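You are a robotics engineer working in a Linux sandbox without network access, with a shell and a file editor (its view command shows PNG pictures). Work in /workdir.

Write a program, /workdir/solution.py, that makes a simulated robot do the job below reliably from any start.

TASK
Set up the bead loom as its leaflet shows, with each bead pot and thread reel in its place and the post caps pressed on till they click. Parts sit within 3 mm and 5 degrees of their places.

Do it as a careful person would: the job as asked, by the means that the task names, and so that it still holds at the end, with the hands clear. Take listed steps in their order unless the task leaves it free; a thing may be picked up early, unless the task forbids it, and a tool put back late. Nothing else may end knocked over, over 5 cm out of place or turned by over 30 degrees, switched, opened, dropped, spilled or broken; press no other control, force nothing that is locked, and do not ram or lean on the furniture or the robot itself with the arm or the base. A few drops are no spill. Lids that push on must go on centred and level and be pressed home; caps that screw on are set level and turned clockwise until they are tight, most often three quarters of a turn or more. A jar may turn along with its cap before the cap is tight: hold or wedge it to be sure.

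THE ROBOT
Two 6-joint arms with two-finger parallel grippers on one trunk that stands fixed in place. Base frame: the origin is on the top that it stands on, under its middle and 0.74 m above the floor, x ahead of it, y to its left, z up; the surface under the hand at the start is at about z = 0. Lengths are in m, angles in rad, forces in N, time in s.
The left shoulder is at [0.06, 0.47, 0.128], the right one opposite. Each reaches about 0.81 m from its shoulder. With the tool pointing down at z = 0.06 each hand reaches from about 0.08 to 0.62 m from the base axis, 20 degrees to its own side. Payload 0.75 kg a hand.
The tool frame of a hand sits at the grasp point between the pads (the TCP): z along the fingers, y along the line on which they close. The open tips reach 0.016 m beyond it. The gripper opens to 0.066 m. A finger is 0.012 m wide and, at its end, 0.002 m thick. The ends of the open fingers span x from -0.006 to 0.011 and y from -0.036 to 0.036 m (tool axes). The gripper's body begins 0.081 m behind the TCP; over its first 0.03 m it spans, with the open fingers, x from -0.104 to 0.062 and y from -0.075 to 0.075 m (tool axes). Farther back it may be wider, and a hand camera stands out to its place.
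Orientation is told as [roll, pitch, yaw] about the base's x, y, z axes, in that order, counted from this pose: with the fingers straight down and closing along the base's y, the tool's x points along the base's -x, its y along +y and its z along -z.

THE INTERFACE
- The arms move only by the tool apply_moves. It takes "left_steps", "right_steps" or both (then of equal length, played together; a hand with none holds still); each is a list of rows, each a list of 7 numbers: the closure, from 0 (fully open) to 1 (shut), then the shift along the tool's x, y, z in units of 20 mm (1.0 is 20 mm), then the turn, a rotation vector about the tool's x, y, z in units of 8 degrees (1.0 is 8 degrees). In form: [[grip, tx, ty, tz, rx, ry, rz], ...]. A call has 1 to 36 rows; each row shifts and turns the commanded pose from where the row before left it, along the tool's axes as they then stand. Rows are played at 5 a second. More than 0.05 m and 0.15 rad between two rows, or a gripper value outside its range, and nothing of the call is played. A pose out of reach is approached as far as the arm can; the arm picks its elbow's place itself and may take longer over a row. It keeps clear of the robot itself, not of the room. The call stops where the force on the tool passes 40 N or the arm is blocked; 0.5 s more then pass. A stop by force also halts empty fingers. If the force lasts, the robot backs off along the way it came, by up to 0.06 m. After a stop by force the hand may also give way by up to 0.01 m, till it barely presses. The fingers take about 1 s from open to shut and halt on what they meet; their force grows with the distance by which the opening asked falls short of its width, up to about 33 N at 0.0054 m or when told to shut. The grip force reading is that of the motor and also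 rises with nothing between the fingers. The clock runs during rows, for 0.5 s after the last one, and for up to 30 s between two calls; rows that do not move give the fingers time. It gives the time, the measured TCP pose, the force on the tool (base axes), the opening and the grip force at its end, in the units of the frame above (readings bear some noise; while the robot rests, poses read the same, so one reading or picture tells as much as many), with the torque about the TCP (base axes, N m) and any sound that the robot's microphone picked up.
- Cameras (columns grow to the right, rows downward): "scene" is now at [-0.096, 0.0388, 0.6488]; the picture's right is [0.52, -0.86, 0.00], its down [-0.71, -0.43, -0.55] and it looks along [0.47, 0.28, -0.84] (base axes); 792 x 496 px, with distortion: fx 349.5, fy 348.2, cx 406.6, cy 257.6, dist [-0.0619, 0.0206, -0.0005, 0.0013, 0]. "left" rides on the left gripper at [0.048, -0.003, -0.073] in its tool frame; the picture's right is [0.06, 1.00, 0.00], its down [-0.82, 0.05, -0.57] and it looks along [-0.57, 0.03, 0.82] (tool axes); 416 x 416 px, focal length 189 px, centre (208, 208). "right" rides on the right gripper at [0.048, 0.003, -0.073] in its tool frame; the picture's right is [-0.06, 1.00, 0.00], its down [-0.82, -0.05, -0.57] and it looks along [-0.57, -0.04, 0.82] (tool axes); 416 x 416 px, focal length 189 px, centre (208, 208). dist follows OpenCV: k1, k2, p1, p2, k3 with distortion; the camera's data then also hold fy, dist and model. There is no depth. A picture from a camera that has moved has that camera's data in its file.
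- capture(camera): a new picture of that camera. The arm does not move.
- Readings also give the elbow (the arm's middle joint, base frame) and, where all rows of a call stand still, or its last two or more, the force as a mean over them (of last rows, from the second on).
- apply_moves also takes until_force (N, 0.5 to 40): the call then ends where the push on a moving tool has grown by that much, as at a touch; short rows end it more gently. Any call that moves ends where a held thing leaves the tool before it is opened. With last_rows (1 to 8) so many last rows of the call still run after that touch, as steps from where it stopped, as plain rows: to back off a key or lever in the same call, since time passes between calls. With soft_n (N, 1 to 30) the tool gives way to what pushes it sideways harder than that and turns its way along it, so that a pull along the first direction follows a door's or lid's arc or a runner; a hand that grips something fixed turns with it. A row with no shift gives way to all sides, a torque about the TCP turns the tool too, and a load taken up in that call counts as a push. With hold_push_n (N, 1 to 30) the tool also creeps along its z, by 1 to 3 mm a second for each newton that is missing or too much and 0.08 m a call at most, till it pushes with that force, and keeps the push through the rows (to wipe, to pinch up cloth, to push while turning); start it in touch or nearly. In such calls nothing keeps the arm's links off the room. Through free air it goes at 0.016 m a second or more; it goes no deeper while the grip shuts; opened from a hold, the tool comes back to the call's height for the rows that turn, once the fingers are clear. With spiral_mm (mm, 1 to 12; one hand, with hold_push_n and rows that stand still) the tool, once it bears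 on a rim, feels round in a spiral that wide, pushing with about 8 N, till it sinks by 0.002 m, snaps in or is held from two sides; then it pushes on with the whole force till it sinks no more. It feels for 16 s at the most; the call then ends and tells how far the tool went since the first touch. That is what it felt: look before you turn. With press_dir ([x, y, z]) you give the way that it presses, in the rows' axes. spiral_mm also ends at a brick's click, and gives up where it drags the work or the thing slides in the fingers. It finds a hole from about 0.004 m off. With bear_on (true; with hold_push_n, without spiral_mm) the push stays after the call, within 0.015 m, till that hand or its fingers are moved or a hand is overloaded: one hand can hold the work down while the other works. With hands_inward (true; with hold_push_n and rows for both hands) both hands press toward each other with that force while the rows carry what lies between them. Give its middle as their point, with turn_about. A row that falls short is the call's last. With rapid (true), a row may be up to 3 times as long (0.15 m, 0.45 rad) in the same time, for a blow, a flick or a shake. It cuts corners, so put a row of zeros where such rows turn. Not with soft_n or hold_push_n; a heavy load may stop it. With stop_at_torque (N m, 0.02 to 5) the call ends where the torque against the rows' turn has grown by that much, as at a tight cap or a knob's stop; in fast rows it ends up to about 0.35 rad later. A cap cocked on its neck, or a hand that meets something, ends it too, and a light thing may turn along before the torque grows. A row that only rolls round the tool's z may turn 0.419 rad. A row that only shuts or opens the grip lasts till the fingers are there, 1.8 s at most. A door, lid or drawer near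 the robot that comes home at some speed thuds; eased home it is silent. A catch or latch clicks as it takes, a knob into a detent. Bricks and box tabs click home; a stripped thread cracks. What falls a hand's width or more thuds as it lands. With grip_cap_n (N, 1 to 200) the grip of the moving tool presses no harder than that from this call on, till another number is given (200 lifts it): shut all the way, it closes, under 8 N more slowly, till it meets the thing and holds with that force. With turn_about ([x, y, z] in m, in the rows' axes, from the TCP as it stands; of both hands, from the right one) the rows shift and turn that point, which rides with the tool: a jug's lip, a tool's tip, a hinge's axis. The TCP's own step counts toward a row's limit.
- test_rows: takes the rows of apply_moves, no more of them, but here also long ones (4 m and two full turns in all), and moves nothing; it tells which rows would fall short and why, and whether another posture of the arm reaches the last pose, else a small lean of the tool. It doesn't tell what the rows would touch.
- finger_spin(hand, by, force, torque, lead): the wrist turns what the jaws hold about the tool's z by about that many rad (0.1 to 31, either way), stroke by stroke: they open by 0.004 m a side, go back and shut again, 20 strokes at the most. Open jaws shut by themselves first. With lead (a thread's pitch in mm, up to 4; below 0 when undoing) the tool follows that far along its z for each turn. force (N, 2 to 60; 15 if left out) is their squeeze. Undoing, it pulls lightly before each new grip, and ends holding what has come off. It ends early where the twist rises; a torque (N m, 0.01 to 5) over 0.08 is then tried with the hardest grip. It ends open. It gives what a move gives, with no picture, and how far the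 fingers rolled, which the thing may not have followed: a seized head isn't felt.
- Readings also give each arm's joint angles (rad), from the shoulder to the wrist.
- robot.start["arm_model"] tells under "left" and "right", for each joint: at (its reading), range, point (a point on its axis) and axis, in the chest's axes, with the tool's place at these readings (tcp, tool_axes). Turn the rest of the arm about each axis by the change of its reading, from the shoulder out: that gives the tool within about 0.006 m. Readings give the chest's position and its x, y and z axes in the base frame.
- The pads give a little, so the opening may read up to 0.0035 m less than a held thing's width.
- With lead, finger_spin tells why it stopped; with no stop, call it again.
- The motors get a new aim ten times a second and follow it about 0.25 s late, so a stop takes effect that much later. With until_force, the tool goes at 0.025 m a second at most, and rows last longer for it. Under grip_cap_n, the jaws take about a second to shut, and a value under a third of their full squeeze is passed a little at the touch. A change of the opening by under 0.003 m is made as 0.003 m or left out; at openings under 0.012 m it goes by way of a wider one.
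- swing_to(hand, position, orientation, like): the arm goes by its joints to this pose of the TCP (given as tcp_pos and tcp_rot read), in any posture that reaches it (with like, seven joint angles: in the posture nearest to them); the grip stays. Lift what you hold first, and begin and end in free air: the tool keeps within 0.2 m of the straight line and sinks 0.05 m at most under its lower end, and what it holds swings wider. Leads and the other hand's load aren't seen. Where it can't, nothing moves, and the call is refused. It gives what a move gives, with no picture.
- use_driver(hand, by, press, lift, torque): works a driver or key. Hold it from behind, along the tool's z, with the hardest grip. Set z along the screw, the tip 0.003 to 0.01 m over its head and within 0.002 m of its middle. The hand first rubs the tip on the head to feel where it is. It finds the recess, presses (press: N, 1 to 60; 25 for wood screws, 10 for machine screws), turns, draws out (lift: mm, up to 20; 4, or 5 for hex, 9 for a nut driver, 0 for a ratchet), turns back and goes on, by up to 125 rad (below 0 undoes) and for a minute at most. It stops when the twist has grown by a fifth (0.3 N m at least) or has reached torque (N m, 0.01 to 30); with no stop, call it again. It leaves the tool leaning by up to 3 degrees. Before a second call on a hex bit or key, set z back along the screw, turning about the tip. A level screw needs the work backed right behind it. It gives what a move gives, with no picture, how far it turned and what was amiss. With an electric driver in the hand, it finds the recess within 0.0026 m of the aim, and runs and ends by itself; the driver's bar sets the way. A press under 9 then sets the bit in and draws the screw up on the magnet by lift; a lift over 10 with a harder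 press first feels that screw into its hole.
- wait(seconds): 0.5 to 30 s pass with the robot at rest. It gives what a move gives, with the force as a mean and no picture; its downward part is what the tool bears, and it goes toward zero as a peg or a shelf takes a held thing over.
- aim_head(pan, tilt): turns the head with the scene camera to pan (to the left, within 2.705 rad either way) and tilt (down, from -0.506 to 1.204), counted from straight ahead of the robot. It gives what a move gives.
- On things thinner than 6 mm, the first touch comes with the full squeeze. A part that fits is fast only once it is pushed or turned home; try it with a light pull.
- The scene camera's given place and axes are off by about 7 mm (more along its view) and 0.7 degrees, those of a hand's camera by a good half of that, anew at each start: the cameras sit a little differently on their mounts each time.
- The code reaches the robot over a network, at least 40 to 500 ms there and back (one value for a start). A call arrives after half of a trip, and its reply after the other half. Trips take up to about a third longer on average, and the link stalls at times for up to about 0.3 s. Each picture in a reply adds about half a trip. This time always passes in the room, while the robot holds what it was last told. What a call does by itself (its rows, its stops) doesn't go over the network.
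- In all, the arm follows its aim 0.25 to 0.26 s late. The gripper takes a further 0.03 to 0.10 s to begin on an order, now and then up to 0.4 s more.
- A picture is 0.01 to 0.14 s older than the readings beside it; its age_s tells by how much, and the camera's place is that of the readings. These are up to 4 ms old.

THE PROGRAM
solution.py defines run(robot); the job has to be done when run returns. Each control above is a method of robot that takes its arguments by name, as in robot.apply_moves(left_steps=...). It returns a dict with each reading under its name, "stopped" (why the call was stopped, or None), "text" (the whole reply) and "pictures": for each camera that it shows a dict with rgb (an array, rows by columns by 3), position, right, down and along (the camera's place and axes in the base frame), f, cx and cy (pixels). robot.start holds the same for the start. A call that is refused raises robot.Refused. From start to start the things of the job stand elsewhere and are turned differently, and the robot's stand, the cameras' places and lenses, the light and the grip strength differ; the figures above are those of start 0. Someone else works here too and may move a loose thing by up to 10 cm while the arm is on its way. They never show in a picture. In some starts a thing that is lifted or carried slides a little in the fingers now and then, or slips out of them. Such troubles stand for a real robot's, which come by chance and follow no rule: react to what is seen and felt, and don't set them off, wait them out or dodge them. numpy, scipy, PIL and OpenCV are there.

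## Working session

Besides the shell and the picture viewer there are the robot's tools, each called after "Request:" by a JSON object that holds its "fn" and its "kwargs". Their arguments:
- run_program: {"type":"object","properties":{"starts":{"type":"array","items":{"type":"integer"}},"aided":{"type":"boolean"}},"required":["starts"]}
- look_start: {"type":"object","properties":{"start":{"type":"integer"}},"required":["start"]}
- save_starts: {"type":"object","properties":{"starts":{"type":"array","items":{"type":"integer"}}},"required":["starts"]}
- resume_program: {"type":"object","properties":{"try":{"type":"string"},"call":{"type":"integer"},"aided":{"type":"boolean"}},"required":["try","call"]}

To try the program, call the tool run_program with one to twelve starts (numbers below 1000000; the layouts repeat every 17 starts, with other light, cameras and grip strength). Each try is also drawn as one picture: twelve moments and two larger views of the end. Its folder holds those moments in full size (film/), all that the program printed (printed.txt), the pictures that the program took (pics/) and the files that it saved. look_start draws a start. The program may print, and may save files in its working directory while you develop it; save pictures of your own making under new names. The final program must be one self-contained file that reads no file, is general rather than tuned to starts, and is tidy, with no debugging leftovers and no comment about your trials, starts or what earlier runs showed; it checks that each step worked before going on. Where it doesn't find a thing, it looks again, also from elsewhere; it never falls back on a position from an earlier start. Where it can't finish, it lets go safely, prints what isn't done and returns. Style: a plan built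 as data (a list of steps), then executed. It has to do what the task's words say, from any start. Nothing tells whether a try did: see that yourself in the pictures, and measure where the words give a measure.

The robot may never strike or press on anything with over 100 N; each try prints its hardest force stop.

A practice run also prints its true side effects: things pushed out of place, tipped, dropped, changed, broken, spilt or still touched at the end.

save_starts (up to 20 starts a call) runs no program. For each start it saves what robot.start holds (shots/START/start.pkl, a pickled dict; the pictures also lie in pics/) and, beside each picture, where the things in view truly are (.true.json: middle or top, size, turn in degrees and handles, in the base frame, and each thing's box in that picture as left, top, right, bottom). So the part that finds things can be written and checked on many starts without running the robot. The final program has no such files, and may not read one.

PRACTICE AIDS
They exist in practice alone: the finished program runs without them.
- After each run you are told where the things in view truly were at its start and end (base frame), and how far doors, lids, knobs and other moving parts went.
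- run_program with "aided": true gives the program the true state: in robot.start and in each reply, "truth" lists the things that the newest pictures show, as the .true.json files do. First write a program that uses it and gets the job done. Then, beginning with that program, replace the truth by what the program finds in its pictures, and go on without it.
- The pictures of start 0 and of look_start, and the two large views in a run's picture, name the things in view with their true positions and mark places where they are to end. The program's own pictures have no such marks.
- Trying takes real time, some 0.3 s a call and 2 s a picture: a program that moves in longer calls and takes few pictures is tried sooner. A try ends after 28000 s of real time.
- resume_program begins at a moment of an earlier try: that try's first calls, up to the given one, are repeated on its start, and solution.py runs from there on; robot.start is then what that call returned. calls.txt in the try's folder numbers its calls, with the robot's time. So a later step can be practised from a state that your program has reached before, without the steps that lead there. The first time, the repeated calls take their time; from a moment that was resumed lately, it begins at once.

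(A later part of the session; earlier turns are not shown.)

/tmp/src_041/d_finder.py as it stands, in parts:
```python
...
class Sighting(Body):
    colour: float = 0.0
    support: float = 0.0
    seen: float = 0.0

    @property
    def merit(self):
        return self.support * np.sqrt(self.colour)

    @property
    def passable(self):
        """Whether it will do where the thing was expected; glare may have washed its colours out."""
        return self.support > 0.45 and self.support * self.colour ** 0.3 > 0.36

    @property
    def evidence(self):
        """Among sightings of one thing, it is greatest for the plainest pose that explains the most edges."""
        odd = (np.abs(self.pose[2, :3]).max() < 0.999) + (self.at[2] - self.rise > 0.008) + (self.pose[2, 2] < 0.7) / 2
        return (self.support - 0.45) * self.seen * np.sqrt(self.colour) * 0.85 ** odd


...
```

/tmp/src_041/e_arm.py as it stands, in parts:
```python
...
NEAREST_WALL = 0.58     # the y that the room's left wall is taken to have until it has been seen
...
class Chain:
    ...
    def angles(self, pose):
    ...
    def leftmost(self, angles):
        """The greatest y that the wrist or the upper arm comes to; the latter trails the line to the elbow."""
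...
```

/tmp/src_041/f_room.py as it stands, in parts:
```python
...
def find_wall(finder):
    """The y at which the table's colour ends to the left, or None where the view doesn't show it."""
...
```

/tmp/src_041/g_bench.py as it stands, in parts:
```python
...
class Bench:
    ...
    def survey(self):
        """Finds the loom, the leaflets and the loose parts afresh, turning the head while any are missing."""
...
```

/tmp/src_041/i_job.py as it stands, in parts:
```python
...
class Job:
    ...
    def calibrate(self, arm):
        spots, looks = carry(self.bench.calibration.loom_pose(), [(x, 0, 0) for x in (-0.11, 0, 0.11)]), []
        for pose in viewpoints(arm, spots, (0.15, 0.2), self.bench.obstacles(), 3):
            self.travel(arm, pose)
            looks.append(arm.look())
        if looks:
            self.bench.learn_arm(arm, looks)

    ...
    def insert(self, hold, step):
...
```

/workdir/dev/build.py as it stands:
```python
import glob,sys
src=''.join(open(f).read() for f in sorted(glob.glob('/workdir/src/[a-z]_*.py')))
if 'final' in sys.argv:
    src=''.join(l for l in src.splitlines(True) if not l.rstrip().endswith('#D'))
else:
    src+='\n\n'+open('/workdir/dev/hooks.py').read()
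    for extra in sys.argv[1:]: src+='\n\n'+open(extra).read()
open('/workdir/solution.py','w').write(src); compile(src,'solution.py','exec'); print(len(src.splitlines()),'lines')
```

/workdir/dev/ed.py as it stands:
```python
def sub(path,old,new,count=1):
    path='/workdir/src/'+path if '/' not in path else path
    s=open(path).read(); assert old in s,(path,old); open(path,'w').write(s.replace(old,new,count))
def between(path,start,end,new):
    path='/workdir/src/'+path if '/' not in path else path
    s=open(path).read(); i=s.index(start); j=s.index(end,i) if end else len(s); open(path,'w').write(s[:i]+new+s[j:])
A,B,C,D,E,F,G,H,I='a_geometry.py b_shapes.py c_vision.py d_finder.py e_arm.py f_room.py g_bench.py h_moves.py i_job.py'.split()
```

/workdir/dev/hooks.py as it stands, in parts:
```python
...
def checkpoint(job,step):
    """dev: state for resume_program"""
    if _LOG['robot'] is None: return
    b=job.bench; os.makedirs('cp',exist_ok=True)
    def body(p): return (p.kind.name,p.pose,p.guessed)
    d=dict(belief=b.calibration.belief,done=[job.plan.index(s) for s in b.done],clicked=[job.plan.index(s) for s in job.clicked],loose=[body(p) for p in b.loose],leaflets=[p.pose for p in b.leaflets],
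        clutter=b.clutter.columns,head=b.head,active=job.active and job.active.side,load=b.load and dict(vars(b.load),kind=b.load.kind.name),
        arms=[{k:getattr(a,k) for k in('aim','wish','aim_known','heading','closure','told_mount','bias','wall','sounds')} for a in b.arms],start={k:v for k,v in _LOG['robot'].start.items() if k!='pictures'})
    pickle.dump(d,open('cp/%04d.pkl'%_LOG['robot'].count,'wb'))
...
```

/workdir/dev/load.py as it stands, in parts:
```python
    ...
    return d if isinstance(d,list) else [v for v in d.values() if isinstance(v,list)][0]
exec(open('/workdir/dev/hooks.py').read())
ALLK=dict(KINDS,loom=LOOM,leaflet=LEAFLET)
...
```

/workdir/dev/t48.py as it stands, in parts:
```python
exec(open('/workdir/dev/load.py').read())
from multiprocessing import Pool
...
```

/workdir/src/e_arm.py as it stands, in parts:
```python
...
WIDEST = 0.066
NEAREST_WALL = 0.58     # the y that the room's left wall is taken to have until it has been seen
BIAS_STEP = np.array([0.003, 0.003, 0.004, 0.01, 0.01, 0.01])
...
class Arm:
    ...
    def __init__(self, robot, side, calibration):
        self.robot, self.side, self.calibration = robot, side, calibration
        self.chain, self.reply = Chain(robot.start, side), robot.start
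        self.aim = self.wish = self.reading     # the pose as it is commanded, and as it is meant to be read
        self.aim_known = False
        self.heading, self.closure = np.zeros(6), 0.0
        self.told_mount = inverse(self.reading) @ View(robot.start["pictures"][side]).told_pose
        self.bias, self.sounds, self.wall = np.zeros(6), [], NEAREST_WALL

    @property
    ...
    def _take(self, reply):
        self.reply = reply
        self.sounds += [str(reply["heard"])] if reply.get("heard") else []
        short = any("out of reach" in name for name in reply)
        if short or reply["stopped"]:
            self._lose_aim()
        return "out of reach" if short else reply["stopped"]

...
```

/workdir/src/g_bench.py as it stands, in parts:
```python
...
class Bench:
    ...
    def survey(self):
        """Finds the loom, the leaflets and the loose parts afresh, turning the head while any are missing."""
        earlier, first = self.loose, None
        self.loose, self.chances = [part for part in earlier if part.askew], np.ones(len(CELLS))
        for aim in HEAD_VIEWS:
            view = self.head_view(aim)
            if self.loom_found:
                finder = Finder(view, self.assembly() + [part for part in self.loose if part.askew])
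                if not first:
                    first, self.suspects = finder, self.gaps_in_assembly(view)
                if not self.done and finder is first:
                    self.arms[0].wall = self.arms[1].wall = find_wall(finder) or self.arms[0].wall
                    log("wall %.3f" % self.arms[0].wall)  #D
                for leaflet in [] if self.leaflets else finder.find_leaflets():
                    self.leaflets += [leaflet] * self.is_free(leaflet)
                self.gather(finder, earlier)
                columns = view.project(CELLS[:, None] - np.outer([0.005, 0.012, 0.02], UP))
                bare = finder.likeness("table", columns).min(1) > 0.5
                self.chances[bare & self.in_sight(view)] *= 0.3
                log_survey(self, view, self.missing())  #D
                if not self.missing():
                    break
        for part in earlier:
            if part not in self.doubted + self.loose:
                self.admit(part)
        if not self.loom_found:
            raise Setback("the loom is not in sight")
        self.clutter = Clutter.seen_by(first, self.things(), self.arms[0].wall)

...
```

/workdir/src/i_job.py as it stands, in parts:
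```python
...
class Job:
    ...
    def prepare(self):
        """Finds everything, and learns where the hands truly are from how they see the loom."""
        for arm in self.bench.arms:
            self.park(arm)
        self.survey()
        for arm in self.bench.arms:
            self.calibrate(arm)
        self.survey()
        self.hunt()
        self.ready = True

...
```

```bash
cd /workdir && grep -H '!! ' runs/0[234]*/log.txt | grep -v "heard" | cut -c1-210 | awk -F'!!' '{print $1 "!!" substr($2,1,120)}' | grep -v "held thing" | tail -40; sed -n 225,262p runs/041_start156/calls.txt | tr '\n' ';'
```

```text
runs/036_start126/log.txt: 215 c124 !! apply_moves stopped in row 6 (right hand): it sank and bears again, or is held from two sides; the commanded pose is no
runs/036_start126/log.txt: 259 c151 !! apply_moves stopped in row 6 (left hand): it sank and bears again, or is held from two sides; the commanded pose is now
runs/036_start129/log.txt:  93 c43 !! apply_moves stopped in row 6 (right hand): it sank and bears again, or is held from two sides; the commanded pose is no
runs/036_start129/log.txt: 274 c165 !! apply_moves stopped in row 6 (left hand): it sank and bears again, or is held from two sides; the commanded pose is now
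runs/036_start129/log.txt: 638 c364 !! apply_moves stopped in row 6 (left hand): it sank and bears again, or is held from two sides; the commanded pose is now
runs/036_start130/log.txt: 146 c70 !! apply_moves stopped in row 6 (right hand): it sank and bears again, or is held from two sides; the commanded pose is no
runs/036_start132/log.txt: 132 c61 !! apply_moves stopped in row 6 (right hand): it sank and bears again, or is held from two sides; the commanded pose is no
runs/036_start132/log.txt: 170 c86 !! apply_moves stopped in row 6 (right hand): it sank and bears again, or is held from two sides; the commanded pose is no
runs/036_start132/log.txt: 862 c513 !! apply_moves stopped in row 6 (left hand): it sank and bears again, or is held from two sides; the commanded pose is now
runs/036_start132/log.txt: 932 c559 !! apply_moves stopped in row 6 (left hand): it sank and bears again, or is held from two sides; the commanded pose is now
runs/036_start132/log.txt: 967 c584 !! apply_moves stopped in row 6 (left hand): it sank and bears again, or is held from two sides; the commanded pose is now
runs/036_start133/log.txt: 112 c64 !! apply_moves stopped in row 6 (left hand): it sank and bears again, or is held from two sides; the commanded pose is now
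runs/036_start133/log.txt: 300 c193 !! apply_moves stopped in row 6 (left hand): it sank and bears again, or is held from two sides; the commanded pose is now
runs/036_start134/log.txt: 188 c91 !! apply_moves stopped in row 6 (right hand): it sank and bears again, or is held from two sides; the commanded pose is no
runs/036_start135/log.txt: 106 c43 !! apply_moves stopped in row 6 (left hand): it sank and bears again, or is held from two sides; the commanded pose is now
runs/036_start135/log.txt:1195 c549 !! apply_moves stopped in row 6 (left hand): it sank and bears again, or is held from two sides; the commanded pose is now
runs/036_start135/log.txt:1286 c586 !! apply_moves stopped in row 6 (right hand): it sank and bears again, or is held from two sides; the commanded pose is no
runs/036_start136/log.txt: 454 c295 !! apply_moves stopped in row 6 (left hand): it sank and bears again, or is held from two sides; the commanded pose is now
runs/038_start137/log.txt: 631 c361 !! apply_moves stopped in row 6 (left hand): it sank and bears again, or is held from two sides; the commanded pose is now
runs/038_start138/log.txt: 487 c278 !! apply_moves stopped in row 6 (left hand): it sank and bears again, or is held from two sides; the commanded pose is now
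runs/038_start139/log.txt: 120 c67 !! apply_moves stopped in row 6 (left hand): it sank and bears again, or is held from two sides; the commanded pose is now
runs/038_start139/log.txt: 156 c92 !! apply_moves stopped in row 6 (left hand): it sank and bears again, or is held from two sides; the commanded pose is now
runs/038_start139/log.txt: 260 c165 !! apply_moves stopped in row 6 (left hand): it sank and bears again, or is held from two sides; the commanded pose is now
runs/038_start140/log.txt: 416 c263 !! apply_moves stopped in row 6 (left hand): it sank and bears again, or is held from two sides; the commanded pose is now
runs/038_start141/log.txt: 101 c43 !! apply_moves stopped in row 6 (right hand): it sank and bears again, or is held from two sides; the commanded pose is no
runs/038_start141/log.txt: 158 c75 !! apply_moves stopped in row 6 (right hand): it sank and bears again, or is held from two sides; the commanded pose is no
runs/038_start141/log.txt: 203 c100 !! apply_moves stopped in row 6 (right hand): it sank and bears again, or is held from two sides; the commanded pose is no
runs/038_start142/log.txt: 178 c96 !! apply_moves stopped in row 6 (right hand): it sank and bears again, or is held from two sides; the commanded pose is no
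runs/038_start142/log.txt: 225 c122 !! apply_moves stopped in row 6 (left hand): it sank and bears again, or is held from two sides; the commanded pose is now
runs/038_start142/log.txt: 318 c172 !! apply_moves stopped in row 6 (left hand): it sank and bears again, or is held from two sides; the commanded pose is now
runs/038_start142/log.txt: 399 c221 !! apply_moves stopped in row 6 (left hand): it sank and bears again, or is held from two sides; the commanded pose is now
runs/038_start142/log.txt: 480 c268 !! apply_moves stopped in row 6 (right hand): it sank and bears again, or is held from two sides; the commanded pose is no
runs/038_start143/log.txt: 316 c191 !! apply_moves stopped in row 6 (left hand): it sank and bears again, or is held from two sides; the commanded pose is now
runs/038_start143/log.txt: 464 c288 !! apply_moves stopped in row 6 (left hand): it sank and bears again, or is held from two sides; the commanded pose is now
runs/038_start152/log.txt:  96 c43 !! apply_moves stopped in row 6 (left hand): it sank and bears again, or is held from two sides; the commanded pose is now
runs/038_start152/log.txt: 476 c287 !! apply_moves stopped in row 6 (left hand): it sank and bears again, or is held from two sides; the commanded pose is now
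runs/040_start10/log.txt: 130 c70 !! apply_moves stopped in row 6 (right hand): it sank and bears again, or is held from two sides; the commanded pose is no
runs/040_start10/log.txt: 233 c125 !! apply_moves stopped in row 6 (left hand): it sank and bears again, or is held from two sides; the commanded pose is now
runs/042_start159/log.txt:  23 c8 !! apply_moves stopped in row 10 (left hand): the arm was blocked; the commanded pose is now the measured one {'the left u
runs/042_start159/log.txt:  25 c11 !! aim_head  {'the left upper arm leant on something, up to 13 N': ''}
225 446.1 s apply_moves;226 448.5 s apply_moves;227 456.0 s apply_moves;228 456.4 s capture;229 458.8 s apply_moves;230 460.8 s apply_moves;231 462.5 s apply_moves;232 463.0 s capture;233 464.8 s apply_moves;234 466.0 s apply_moves;235 467.6 s apply_moves;236 469.4 s apply_moves;237 471.8 s apply_moves;238 473.7 s apply_moves;239 474.2 s capture;240 481.2 s apply_moves;241 481.6 s capture;242 483.2 s apply_moves;243 484.9 s apply_moves;244 485.4 s capture;245 487.5 s apply_moves;246 490.1 s apply_moves;247 492.0 s apply_moves;248 493.4 s apply_moves;249 495.4 s apply_moves;250 497.9 s apply_moves;251 506.2 s apply_moves;252 508.0 s apply_moves;253 508.5 s capture;254 510.7 s apply_moves;255 512.7 s apply_moves;256 514.4 s apply_moves;257 514.9 s capture;258 516.6 s apply_moves;259 517.8 s apply_moves;260 519.6 s apply_moves;261 521.4 s apply_moves;262 524.3 s apply_moves;
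```

```bash
cd /workdir && python3 - <<'E'
import cv2,numpy as np
ims=[]
for s in (153,154,155,156,157,158,160):
    im=cv2.imread(f'runs/041_start{s}/film.png'); ims.append(im[600:1000,0:640])
ims.append(np.zeros_like(ims[0]))
cv2.imwrite('tmp/a.png',np.vstack([np.hstack(ims[i:i+3]+[np.zeros_like(ims[0])]*(3-len(ims[i:i+3]))) for i in (0,3,6)]))
E
ls runs/041_start154/film
```

```text
00_0s.png
01_33s.png
02_70s.png
03_126s.png
04_184s.png
05_259s.png
06_401s.png
07_552s.png
08_725s.png
09_852s.png
10_999s.png
11_1128s.png
```

View /workdir/tmp/a.png

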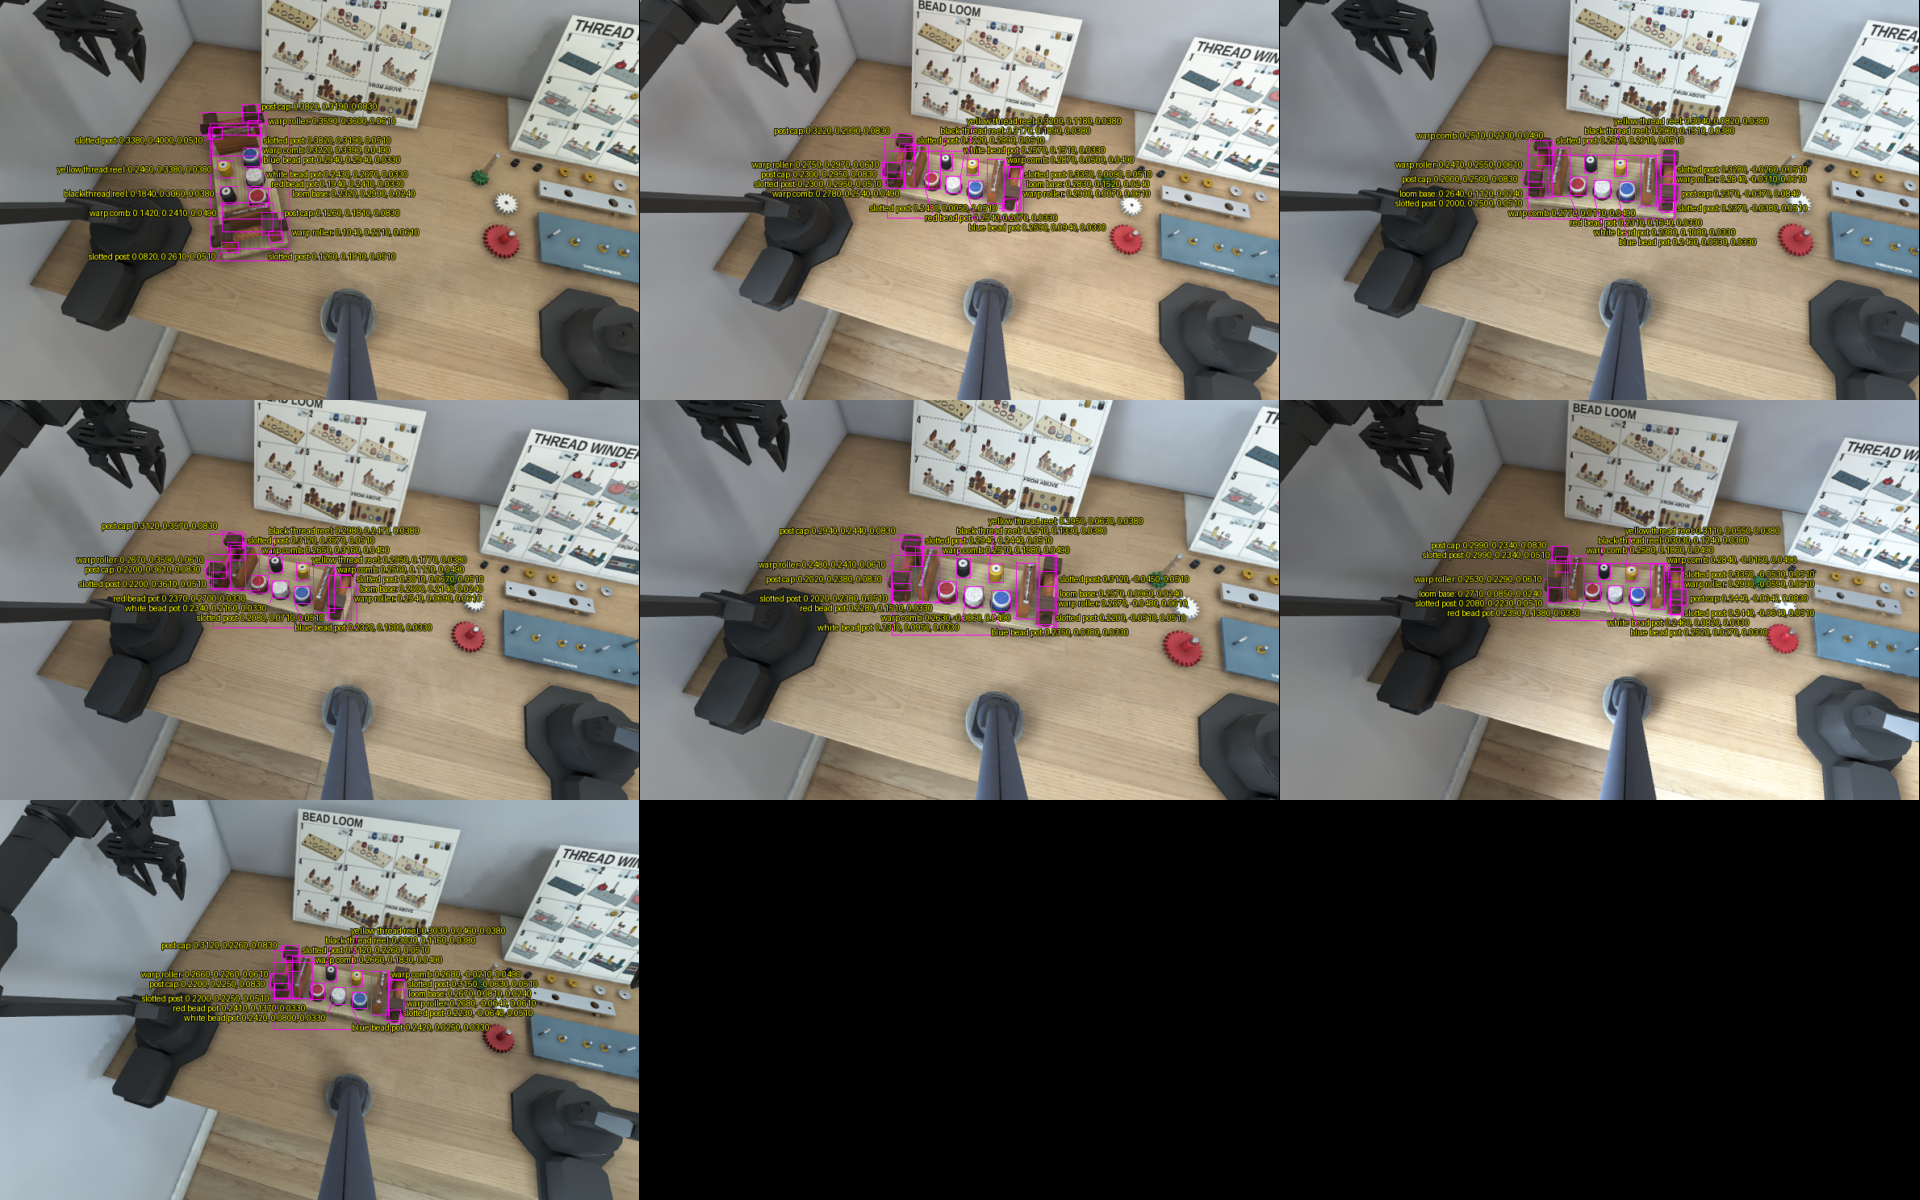

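```bash
cd /workdir && grep -H '!! ' runs/0[234]*/log.txt | grep -v "heard" | grep -v -E "held thing|it sank|leant" | cut -c1-200 | tail -40
```

```text
runs/021_start48/log.txt:  10 c4 !! apply_moves stopped in row 22 (right hand): the force on the tool passed its limit at 40 N (the readings are from after th {}
runs/022_start52/log.txt:3090 c1524 !! apply_moves stopped in row 19 (left hand): the force on the tool passed its limit at 40 N (the readings are from after the {}
runs/022_start52/log.txt:3168 c1565 !! apply_moves stopped in row 18 (left hand): the force on the tool passed its limit at 43 N (the readings are from after the {}
runs/022_start52/log.txt:3187 c1576 !! apply_moves stopped in row 18 (left hand): the force on the tool passed its limit at 41 N (the readings are from after the {}
runs/023_start62/log.txt: 669 c342 !! apply_moves  {'left hand out of reach, approached as far as the arm can': "row 1 (row 1: the arm can't take that pose from this posture; short by 0.0 m and 0.052 
runs/030_start111/log.txt: 989 c571 !! apply_moves stopped in row 4 (left hand): the force on the tool passed its limit at 42 N (the readings are from after the  {}
```

```bash
cd /workdir && for s in 156:368:466 154:464:578; do IFS=: read n a b <<<"$s"; echo == $n; awk -v a=$a -v b=$b '{d=$2-p; p=$2; if ($1>=a&&$1<=b) printf "%s%s%.1f ", ($4=="swing_to"?"\n"$1":":""),substr($4,1,1),d}' runs/041_start$n/calls.txt; echo; done
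python3 - <<'E'
import sys; sys.path.insert(0,'/workdir/dev')
from ed import *
sub(E,'''        self.bias, self.sounds, self.wall = np.zeros(6), [], NEAREST_WALL
''','''        self.bias, self.sounds = np.zeros(6), []
        self.wall_seen, self.wall_felt = NEAREST_WALL, np.inf
''')
sub(E,'''    @property
    def mount(self):
''','''    @property
    def wall(self):
        return max(min(self.wall_seen, self.wall_felt), NEAREST_WALL)

    @property
    def mount(self):
''')
sub(E,'''        short = any("out of reach" in name for name in reply)
''','''        if any(f"{self.side} upper arm leant" in name for name in reply):
            self.wall_felt = min(self.wall_felt, self.chain.leftmost(self.chain.angles(self.pose)) - 0.012)
        short = any("out of reach" in name for name in reply)
''')
sub(E,'''# the y that the room's left wall is taken to have until it has been seen''','''# the least y that the room's left wall is taken to have''')
sub(G,'''self.arms[0].wall = self.arms[1].wall = find_wall(finder) or self.arms[0].wall''','''self.arms[0].wall_seen = find_wall(finder) or self.arms[0].wall_seen''')
sub(I,'''        self.survey()
        for arm in self.bench.arms:
            self.calibrate(arm)
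''','''        self.survey()
        self.bench.arms[0].wall_seen -= 0.025      # what the head's camera may be off by until it is calibrated
        for arm in self.bench.arms:
            self.calibrate(arm)
''')
sub('/workdir/dev/hooks.py',"'bias','wall','sounds'","'bias','wall_seen','wall_felt','sounds'")
E
grep -n "\.wall" src/*.py | cut -c1-170
```

```text
== 156

368:s1.6 a5.2 c0.5 a1.9 a1.8 c0.5 a2.3 a2.0 a1.4 a1.8 a2.5 a4.3 c0.5 a2.7 a1.8 c0.4 a2.1 a1.5 a1.4 a1.4 a4.4 a2.2 a2.6 a2.1 
392:s1.2 a2.0 c0.5 a2.3 a2.0 a1.7 a2.6 a1.6 a1.6 
401:s1.4 a2.3 a4.3 c0.5 a2.0 a1.7 c0.5 a2.3 a1.9 a1.4 a1.8 a2.6 a3.4 c0.4 a2.8 a1.8 c0.4 a1.9 a1.6 a1.4 a1.4 a4.5 a1.8 a2.0 a5.1 a5.0 c0.5 a2.1 a1.8 c0.4 a2.4 a1.9 a1.5 a1.7 a2.5 a6.1 c0.4 a2.8 a1.8 c0.5 a2.6 a1.3 a1.4 a1.4 a4.4 a2.2 a2.8 a2.0 
449:s1.3 a2.2 c0.4 a2.3 a2.0 a1.8 a2.6 a1.6 a1.6 
458:s1.2 a3.4 c0.6 a2.7 c0.5 a2.9 c0.4 a2.0 a3.3 
== 154

464:s1.5 a3.3 a4.7 c0.3 a1.8 a1.7 c0.4 a2.2 a1.7 a1.2 a1.7 a2.3 a5.4 c0.4 a2.5 a1.7 c0.4 a2.4 a1.3 a1.3 a1.3 a4.4 a2.2 a1.7 a1.8 
489:s1.2 a5.3 c0.5 a1.6 a1.8 a1.5 a2.5 a1.5 a1.5 
498:s1.4 a2.3 a5.1 c0.3 a1.8 a1.7 c0.4 a2.2 a1.9 a1.3 a1.8 a2.3 a5.5 c0.4 a2.7 a1.6 c0.4 a2.7 a1.3 a1.3 a1.3 a4.3 a2.0 a1.7 a1.8 
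523:s1.3 a3.8 a4.1 c0.4 a2.1 a2.0 a1.5 a2.5 a1.6 a1.5 
533:s1.2 a4.1 a8.1 a2.9 c0.4 a1.8 a1.7 c0.3 a2.2 a1.9 a1.2 a2.0 a2.4 a6.4 c0.4 a2.6 a1.8 c0.4 a2.5 a1.3 a1.2 a1.3 a4.2 a2.2 a1.7 a2.0 
559:s1.2 a4.1 a6.0 c0.4 a1.6 a1.8 a1.3 a2.5 a2.5 a1.5 a1.4 
570:s1.1 a6.2 c0.5 a2.5 c0.4 a2.9 c0.4 a1.8 a3.7 
src/e_arm.py:141:        self.wall_seen, self.wall_felt = NEAREST_WALL, np.inf
src/e_arm.py:162:        return max(min(self.wall_seen, self.wall_felt), NEAREST_WALL)
src/e_arm.py:180:        to_wall = self.wall - self.chain.leftmost(angles)
src/e_arm.py:187:            self.wall_felt = min(self.wall_felt, self.chain.leftmost(self.chain.angles(self.pose)) - 0.012)
src/f_room.py:90:    back, side = WORK_AREA[1, 0], arms[0].wall
src/g_bench.py:190:                    self.arms[0].wall_seen = find_wall(finder) or self.arms[0].wall_seen
src/g_bench.py:191:                    log("wall %.3f" % self.arms[0].wall)  #D
src/g_bench.py:206:        self.clutter = Clutter.seen_by(first, self.things(), self.arms[0].wall)
src/h_moves.py:237:            poses.append(next((pose for pose in pushed if chain.leftmost(chain.angles(pose)) < arm.wall), pose))
src/i_job.py:239:        self.bench.arms[0].wall_seen -= 0.025      # what the head's camera may be off by until it is calibrated
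```

```bash
cd /workdir && python3 - <<'E'
import sys; sys.path.insert(0,'/workdir/dev')
from ed import *
sub(E,'''        if any(f"{self.side} upper arm leant" in name for name in reply):''','''        if reply["stopped"] and any(f"{self.side} upper arm leant" in name for name in reply):''')
E
python3 dev/build.py
```

```text
2683 lines
```

Request:
{"fn": "run_program", "kwargs": {"starts": [154,156,159,161,162,163,164,165], "aided": true}}

```text
start 154: the program ran to its end; ended at 1178 s after 605 calls; force stops 0; side effects: none; picture: runs/043_start154/film.png
truly, at the start (base frame, m): loom base middle [0.283, 0.154, 0.024], turned -87.0 degrees; slotted post middle [0.095, 0.113, 0.032], turned -53.0 degrees; slotted post middle [0.446, 0.441, 0.032], turned -76.0 degrees; slotted post middle [0.162, 0.311, 0.032], turned 126.0 degrees; slotted post middle [0.106, 0.187, 0.032], turned 67.0 degrees; warp roller middle [0.213, 0.423, 0.012], turned 147.0 degrees; warp comb middle [0.047, 0.309, 0.03], turned 22.0 degrees; warp roller middle [0.428, 0.198, 0.012], turned -14.0 degrees; warp comb middle [0.355, 0.448, 0.03], turned 102.0 degrees; red bead pot middle [0.09, 0.028, 0.014], turned 88.0 degrees; white bead pot middle [0.202, -0.079, 0.014], turned -126.0 degrees; blue bead pot middle [0.252, -0.197, 0.014], turned -71.0 degrees; black thread reel middle [0.499, -0.15, 0.019], turned 144.0 degrees; yellow thread reel middle [0.332, -0.071, 0.019], turned -176.0 degrees; post cap middle [0.405, -0.053, 0.008], turned 24.0 degrees; post cap middle [0.418, -0.11, 0.008], turned 80.0 degrees
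truly, at the end (base frame, m): loom base middle [0.283, 0.154, 0.024], turned -87.0 degrees; slotted post middle [0.336, 0.011, 0.051], turned 93.0 degrees; slotted post middle [0.231, 0.297, 0.051], turned -88.0 degrees; slotted post middle [0.244, 0.007, 0.051], turned -88.0 degrees; slotted post middle [0.323, 0.301, 0.051], turned -87.0 degrees; warp roller middle [0.291, 0.009, 0.061], turned 92.0 degrees; warp comb middle [0.288, 0.052, 0.049], turned 93.0 degrees; warp roller middle [0.277, 0.299, 0.061], turned 93.0 degrees; warp comb middle [0.279, 0.256, 0.049], turned 93.0 degrees; red bead pot middle [0.255, 0.209, 0.033], turned 72.0 degrees; white bead pot middle [0.258, 0.153, 0.033], turned 128.0 degrees; blue bead pot middle [0.26, 0.097, 0.033], turned 166.0 degrees; black thread reel middle [0.317, 0.191, 0.038], turned -141.0 degrees; yellow thread reel middle [0.32, 0.121, 0.038], turned -156.0 degrees; post cap middle [0.231, 0.297, 0.083], turned -88.0 degrees; post cap middle [0.323, 0.301, 0.083], turned -87.0 degrees
The loom is set up.

start 156: the program ran to its end; ended at 987 s after 487 calls; force stops 0; side effects: none; picture: runs/043_start156/film.png
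truly, at the start (base frame, m): loom base middle [0.263, 0.211, 0.024], turned -92.0 degrees; slotted post middle [0.282, 0.492, 0.032], turned 41.0 degrees; slotted post middle [0.37, 0.466, 0.032], turned 2.0 degrees; slotted post middle [0.493, 0.5, 0.032], turned 103.0 degrees; slotted post middle [0.113, 0.201, 0.032], turned 131.0 degrees; warp roller middle [0.387, 0.269, 0.012], turned -3.0 degrees; warp comb middle [0.105, 0.297, 0.03], turned 159.0 degrees; warp roller middle [0.374, 0.077, 0.012], turned -6.0 degrees; warp comb middle [0.441, 0.32, 0.03], turned 11.0 degrees; red bead pot middle [0.211, -0.041, 0.014], turned 34.0 degrees; white bead pot middle [0.375, -0.062, 0.014], turned -3.0 degrees; blue bead pot middle [0.432, -0.076, 0.014], turned 87.0 degrees; black thread reel middle [0.43, 0.131, 0.019], turned -133.0 degrees; yellow thread reel middle [0.374, 0.395, 0.019], turned -70.0 degrees; post cap middle [0.44, 0.06, 0.008], turned 15.0 degrees; post cap middle [0.13, -0.055, 0.008], turned -84.0 degrees
truly, at the end (base frame, m): loom base middle [0.263, 0.212, 0.024], turned -92.0 degrees; slotted post middle [0.314, 0.355, 0.051], turned -92.0 degrees; slotted post middle [0.222, 0.358, 0.051], turned -92.0 degrees; slotted post middle [0.212, 0.068, 0.051], turned -93.0 degrees; slotted post middle [0.304, 0.065, 0.051], turned -92.0 degrees; warp roller middle [0.268, 0.356, 0.061], turned 88.0 degrees; warp comb middle [0.259, 0.11, 0.049], turned -92.0 degrees; warp roller middle [0.259, 0.067, 0.061], turned 88.0 degrees; warp comb middle [0.267, 0.313, 0.049], turned 88.0 degrees; red bead pot middle [0.239, 0.268, 0.033], turned -40.0 degrees; white bead pot middle [0.237, 0.212, 0.033], turned -18.0 degrees; blue bead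 pot middle [0.235, 0.157, 0.033], turned -128.0 degrees; black thread reel middle [0.3, 0.245, 0.038], turned -173.0 degrees; yellow thread reel middle [0.298, 0.175, 0.038], turned -126.0 degrees; post cap middle [0.222, 0.358, 0.083], turned 88.0 degrees; post cap middle [0.314, 0.355, 0.083], turned -92.0 degrees
The loom is set up.

start 159: the program ran to its end; ended at 943 s after 569 calls; force stops 0; side effects: none; picture: runs/043_start159/film.png
truly, at the start (base frame, m): loom base middle [0.174, 0.065, 0.024], turned 97.0 degrees; slotted post middle [0.258, 0.272, 0.032], turned -8.0 degrees; slotted post middle [0.32, 0.352, 0.032], turned 24.0 degrees; slotted post middle [0.314, 0.469, 0.032], turned -128.0 degrees; slotted post middle [0.253, 0.329, 0.032], turned 161.0 degrees; warp roller middle [0.422, 0.482, 0.012], turned 118.0 degrees; warp comb middle [0.42, 0.314, 0.03], turned -89.0 degrees; warp roller middle [0.345, 0.009, 0.012], turned 14.0 degrees; warp comb middle [0.301, 0.178, 0.03], turned 178.0 degrees; red bead pot middle [0.199, -0.209, 0.014], turned -179.0 degrees; white bead pot middle [0.378, -0.107, 0.014], turned 162.0 degrees; blue bead pot middle [0.058, -0.185, 0.014], turned 51.0 degrees; black thread reel middle [0.3, -0.166, 0.019], turned 162.0 degrees; yellow thread reel middle [0.391, 0.132, 0.019], turned 60.0 degrees; post cap middle [0.428, 0.059, 0.008], turned 76.0 degrees; post cap middle [0.46, -0.177, 0.008], turned -170.0 degrees
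truly, at the end (base frame, m): loom base middle [0.183, 0.066, 0.024], turned 94.0 degrees; slotted post middle [0.219, 0.214, 0.051], turned -86.0 degrees; slotted post middle [0.239, -0.075, 0.051], turned 94.0 degrees; slotted post middle [0.147, -0.082, 0.051], turned -86.0 degrees; slotted post middle [0.127, 0.208, 0.051], turned 94.0 degrees; warp roller middle [0.173, 0.211, 0.061], turned -86.0 degrees; warp comb middle [0.191, -0.035, 0.049], turned -86.0 degrees; warp roller middle [0.193, -0.078, 0.061], turned -86.0 degrees; warp comb middle [0.176, 0.168, 0.049], turned -86.0 degrees; red bead pot middle [0.212, 0.012, 0.033], turned 113.0 degrees; white bead pot middle [0.209, 0.069, 0.033], turned -123.0 degrees; blue bead pot middle [0.204, 0.124, 0.033], turned 6.0 degrees; black thread reel middle [0.15, 0.029, 0.038], turned 58.0 degrees; yellow thread reel middle [0.144, 0.098, 0.038], turned 154.0 degrees; post cap middle [0.239, -0.075, 0.084], turned 94.0 degrees; post cap middle [0.127, 0.208, 0.083], turned 94.0 degrees
The loom is set up.

start 161: the program ran to its end; ended at 1003 s after 553 calls; force stops 0; side effects: none; picture: runs/043_start161/film.png
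truly, at the start (base frame, m): loom base middle [0.26, 0.123, 0.024], turned -91.0 degrees; slotted post middle [0.557, 0.397, 0.032], turned 88.0 degrees; slotted post middle [0.025, 0.197, 0.032], turned -170.0 degrees; slotted post middle [0.093, 0.321, 0.032], turned 108.0 degrees; slotted post middle [0.326, 0.34, 0.032], turned -32.0 degrees; warp roller middle [0.442, 0.201, 0.012], turned -4.0 degrees; warp comb middle [0.245, 0.492, 0.03], turned 42.0 degrees; warp roller middle [0.367, -0.01, 0.012], turned 0.0 degrees; warp comb middle [0.342, 0.497, 0.03], turned 138.0 degrees; red bead pot middle [0.18, -0.181, 0.014], turned -119.0 degrees; white bead pot middle [0.39, -0.165, 0.014], turned -160.0 degrees; blue bead pot middle [0.447, -0.018, 0.014], turned -171.0 degrees; black thread reel middle [0.13, -0.007, 0.019], turned 14.0 degrees; yellow thread reel middle [0.383, 0.364, 0.019], turned -100.0 degrees; post cap middle [0.478, -0.139, 0.008], turned -102.0 degrees; post cap middle [0.154, -0.095, 0.008], turned 43.0 degrees
truly, at the end (base frame, m): loom base middle [0.262, 0.12, 0.024], turned -91.0 degrees; slotted post middle [0.311, 0.264, 0.051], turned 89.0 degrees; slotted post middle [0.214, -0.024, 0.051], turned -91.0 degrees; slotted post middle [0.306, -0.025, 0.051], turned -91.0 degrees; slotted post middle [0.219, 0.266, 0.051], turned -91.0 degrees; warp roller middle [0.265, 0.265, 0.061], turned 89.0 degrees; warp comb middle [0.26, 0.018, 0.049], turned 89.0 degrees; warp roller middle [0.26, -0.025, 0.061], turned 89.0 degrees; warp comb middle [0.264, 0.222, 0.049], turned 89.0 degrees; red bead pot middle [0.237, 0.177, 0.033], turned -155.0 degrees; white bead pot middle [0.236, 0.121, 0.033], turned 19.0 degrees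; blue bead pot middle [0.235, 0.064, 0.033], turned 169.0 degrees; black thread reel middle [0.299, 0.155, 0.038], turned 121.0 degrees; yellow thread reel middle [0.297, 0.084, 0.038], turned -155.0 degrees; post cap middle [0.219, 0.266, 0.083], turned -91.0 degrees; post cap middle [0.311, 0.264, 0.083], turned -91.0 degrees
The loom is set up.

start 162: the program ran to its end; ended at 910 s after 540 calls; force stops 0; side effects: none; picture: runs/043_start162/film.png
truly, at the start (base frame, m): loom base middle [0.286, 0.142, 0.024], turned -92.0 degrees; slotted post middle [0.073, 0.16, 0.032], turned -41.0 degrees; slotted post middle [0.136, 0.061, 0.032], turned -28.0 degrees; slotted post middle [0.324, 0.417, 0.032], turned -147.0 degrees; slotted post middle [0.186, 0.434, 0.032], turned 89.0 degrees; warp roller middle [0.394, 0.229, 0.012], turned 5.0 degrees; warp comb middle [0.431, 0.37, 0.03], turned -152.0 degrees; warp roller middle [0.392, 0.025, 0.012], turned 3.0 degrees; warp comb middle [0.382, 0.508, 0.03], turned -148.0 degrees; red bead pot middle [0.34, -0.1, 0.014], turned -58.0 degrees; white bead pot middle [0.371, -0.176, 0.014], turned 100.0 degrees; blue bead pot middle [0.459, -0.1, 0.014], turned -5.0 degrees; black thread reel middle [0.451, 0.016, 0.019], turned -62.0 degrees; yellow thread reel middle [0.456, 0.152, 0.019], turned -20.0 degrees; post cap middle [0.159, 0.179, 0.008], turned 63.0 degrees; post cap middle [0.049, -0.092, 0.008], turned 168.0 degrees
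truly, at the end (base frame, m): loom base middle [0.286, 0.143, 0.024], turned -91.0 degrees; slotted post middle [0.239, -0.002, 0.051], turned 89.0 degrees; slotted post middle [0.334, 0.287, 0.051], turned -91.0 degrees; slotted post middle [0.242, 0.288, 0.051], turned 90.0 degrees; slotted post middle [0.331, -0.002, 0.051], turned -91.0 degrees; warp roller middle [0.287, 0.288, 0.061], turned 89.0 degrees; warp comb middle [0.287, 0.245, 0.049], turned -91.0 degrees; warp roller middle [0.284, -0.002, 0.061], turned -90.0 degrees; warp comb middle [0.285, 0.041, 0.049], turned -91.0 degrees; red bead pot middle [0.261, 0.199, 0.033], turned -41.0 degrees; white bead pot middle [0.261, 0.143, 0.033], turned -82.0 degrees; blue bead pot middle [0.26, 0.087, 0.033], turned 50.0 degrees; black thread reel middle [0.323, 0.177, 0.038], turned -65.0 degrees; yellow thread reel middle [0.321, 0.107, 0.038], turned 14.0 degrees; post cap middle [0.242, 0.288, 0.084], turned 90.0 degrees; post cap middle [0.239, -0.002, 0.083], turned 89.0 degrees
The loom is set up.

start 163: the program ran to its end; ended at 900 s after 510 calls; force stops 0; side effects: none; picture: runs/043_start163/film.png
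truly, at the start (base frame, m): loom base middle [0.267, 0.113, 0.024], turned -90.0 degrees; slotted post middle [0.305, 0.389, 0.032], turned -150.0 degrees; slotted post middle [0.096, 0.303, 0.032], turned -122.0 degrees; slotted post middle [0.407, 0.376, 0.032], turned 120.0 degrees; slotted post middle [0.225, 0.367, 0.032], turned -3.0 degrees; warp roller middle [0.409, 0.243, 0.012], turned 32.0 degrees; warp comb middle [0.294, 0.501, 0.03], turned 91.0 degrees; warp roller middle [0.389, 0.081, 0.012], turned -2.0 degrees; warp comb middle [0.468, 0.489, 0.03], turned 68.0 degrees; red bead pot middle [0.486, -0.173, 0.014], turned -139.0 degrees; white bead pot middle [0.278, -0.126, 0.014], turned -28.0 degrees; blue bead pot middle [0.071, -0.12, 0.014], turned -165.0 degrees; black thread reel middle [0.422, -0.099, 0.019], turned -76.0 degrees; yellow thread reel middle [0.141, 0.169, 0.019], turned -153.0 degrees; post cap middle [0.455, 0.056, 0.008], turned 1.0 degrees; post cap middle [0.219, -0.204, 0.008], turned -149.0 degrees
truly, at the end (base frame, m): loom base middle [0.267, 0.116, 0.024], turned -90.0 degrees; slotted post middle [0.312, 0.261, 0.051], turned 90.0 degrees; slotted post middle [0.313, -0.029, 0.051], turned -90.0 degrees; slotted post middle [0.22, 0.261, 0.051], turned 91.0 degrees; slotted post middle [0.221, -0.029, 0.051], turned -90.0 degrees; warp roller middle [0.267, 0.261, 0.061], turned 90.0 degrees; warp comb middle [0.266, 0.218, 0.049], turned 90.0 degrees; warp roller middle [0.267, -0.029, 0.061], turned 91.0 degrees; warp comb middle [0.267, 0.014, 0.049], turned 90.0 degrees; red bead pot middle [0.24, 0.172, 0.033], turned -10.0 degrees; white bead pot middle [0.24, 0.117, 0.033], turned 9.0 degrees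; blue bead pot middle [0.241, 0.06, 0.033], turned 141.0 degrees; black thread reel middle [0.303, 0.151, 0.038], turned 173.0 degrees; yellow thread reel middle [0.303, 0.081, 0.038], turned -45.0 degrees; post cap middle [0.22, 0.261, 0.083], turned 91.0 degrees; post cap middle [0.221, -0.029, 0.083], turned 90.0 degrees
The loom is set up.

start 164: the program ran to its end; ended at 984 s after 588 calls; force stops 0; side effects: none; picture: runs/043_start164/film.png
truly, at the start (base frame, m): loom base middle [0.278, 0.084, 0.024], turned -86.0 degrees; slotted post middle [0.249, 0.463, 0.032], turned 111.0 degrees; slotted post middle [0.38, 0.335, 0.032], turned 120.0 degrees; slotted post middle [0.457, 0.305, 0.032], turned 52.0 degrees; slotted post middle [0.282, 0.391, 0.032], turned -152.0 degrees; warp roller middle [0.387, 0.221, 0.012], turned 0.0 degrees; warp comb middle [0.058, 0.28, 0.03], turned -130.0 degrees; warp roller middle [0.385, -0.015, 0.012], turned 0.0 degrees; warp comb middle [0.407, 0.394, 0.03], turned 83.0 degrees; red bead pot middle [0.16, -0.019, 0.014], turned -73.0 degrees; white bead pot middle [0.46, -0.102, 0.014], turned -30.0 degrees; blue bead pot middle [0.155, -0.215, 0.014], turned 73.0 degrees; black thread reel middle [0.451, 0.075, 0.019], turned 0.0 degrees; yellow thread reel middle [0.397, 0.109, 0.019], turned 168.0 degrees; post cap middle [0.343, -0.175, 0.008], turned 145.0 degrees; post cap middle [0.11, -0.124, 0.008], turned 11.0 degrees
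truly, at the end (base frame, m): loom base middle [0.278, 0.084, 0.024], turned -86.0 degrees; slotted post middle [0.313, 0.231, 0.051], turned 94.0 degrees; slotted post middle [0.222, 0.225, 0.051], turned 94.0 degrees; slotted post middle [0.243, -0.064, 0.051], turned -86.0 degrees; slotted post middle [0.335, -0.057, 0.051], turned -86.0 degrees; warp roller middle [0.268, 0.228, 0.061], turned 94.0 degrees; warp comb middle [0.285, -0.018, 0.049], turned -86.0 degrees; warp roller middle [0.288, -0.061, 0.061], turned 94.0 degrees; warp comb middle [0.271, 0.186, 0.049], turned 94.0 degrees; red bead pot middle [0.248, 0.137, 0.033], turned -149.0 degrees; white bead pot middle [0.252, 0.082, 0.033], turned -7.0 degrees; blue bead pot middle [0.256, 0.027, 0.033], turned 94.0 degrees; black thread reel middle [0.312, 0.121, 0.038], turned -40.0 degrees; yellow thread reel middle [0.316, 0.052, 0.038], turned 173.0 degrees; post cap middle [0.243, -0.064, 0.083], turned 94.0 degrees; post cap middle [0.335, -0.057, 0.083], turned -86.0 degrees
The loom is set up.

start 165: the program ran to its end; ended at 852 s after 528 calls; force stops 0; side effects: none; picture: runs/043_start165/film.png
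truly, at the start (base frame, m): loom base middle [0.27, 0.13, 0.024], turned -90.0 degrees; slotted post middle [0.308, 0.424, 0.032], turned 71.0 degrees; slotted post middle [0.147, 0.344, 0.032], turned 86.0 degrees; slotted post middle [0.351, 0.364, 0.032], turned -133.0 degrees; slotted post middle [0.366, 0.53, 0.032], turned -6.0 degrees; warp roller middle [0.44, 0.171, 0.012], turned 3.0 degrees; warp comb middle [0.213, 0.484, 0.03], turned 30.0 degrees; warp roller middle [0.411, -0.001, 0.012], turned -4.0 degrees; warp comb middle [0.42, 0.418, 0.03], turned 95.0 degrees; red bead pot middle [0.49, -0.207, 0.014], turned -108.0 degrees; white bead pot middle [0.098, -0.02, 0.014], turned 93.0 degrees; blue bead pot middle [0.26, -0.129, 0.014], turned -69.0 degrees; black thread reel middle [0.412, 0.293, 0.019], turned 112.0 degrees; yellow thread reel middle [0.414, 0.361, 0.019], turned 89.0 degrees; post cap middle [0.138, -0.094, 0.008], turned -70.0 degrees; post cap middle [0.148, 0.116, 0.008], turned -3.0 degrees
truly, at the end (base frame, m): loom base middle [0.27, 0.13, 0.024], turned -90.0 degrees; slotted post middle [0.224, -0.015, 0.051], turned -90.0 degrees; slotted post middle [0.316, -0.015, 0.051], turned -90.0 degrees; slotted post middle [0.316, 0.275, 0.051], turned 90.0 degrees; slotted post middle [0.224, 0.275, 0.051], turned -89.0 degrees; warp roller middle [0.27, 0.275, 0.061], turned 90.0 degrees; warp comb middle [0.27, 0.028, 0.049], turned 90.0 degrees; warp roller middle [0.27, -0.015, 0.061], turned 90.0 degrees; warp comb middle [0.27, 0.232, 0.049], turned 90.0 degrees; red bead pot middle [0.244, 0.186, 0.033], turned -145.0 degrees; white bead pot middle [0.244, 0.13, 0.033], turned 20.0 degrees; blue bead pot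 middle [0.244, 0.075, 0.033], turned -15.0 degrees; black thread reel middle [0.306, 0.165, 0.038], turned 77.0 degrees; yellow thread reel middle [0.306, 0.095, 0.038], turned 88.0 degrees; post cap middle [0.224, -0.015, 0.083], turned -90.0 degrees; post cap middle [0.224, 0.275, 0.083], turned 90.0 degrees
The loom is set up.
```

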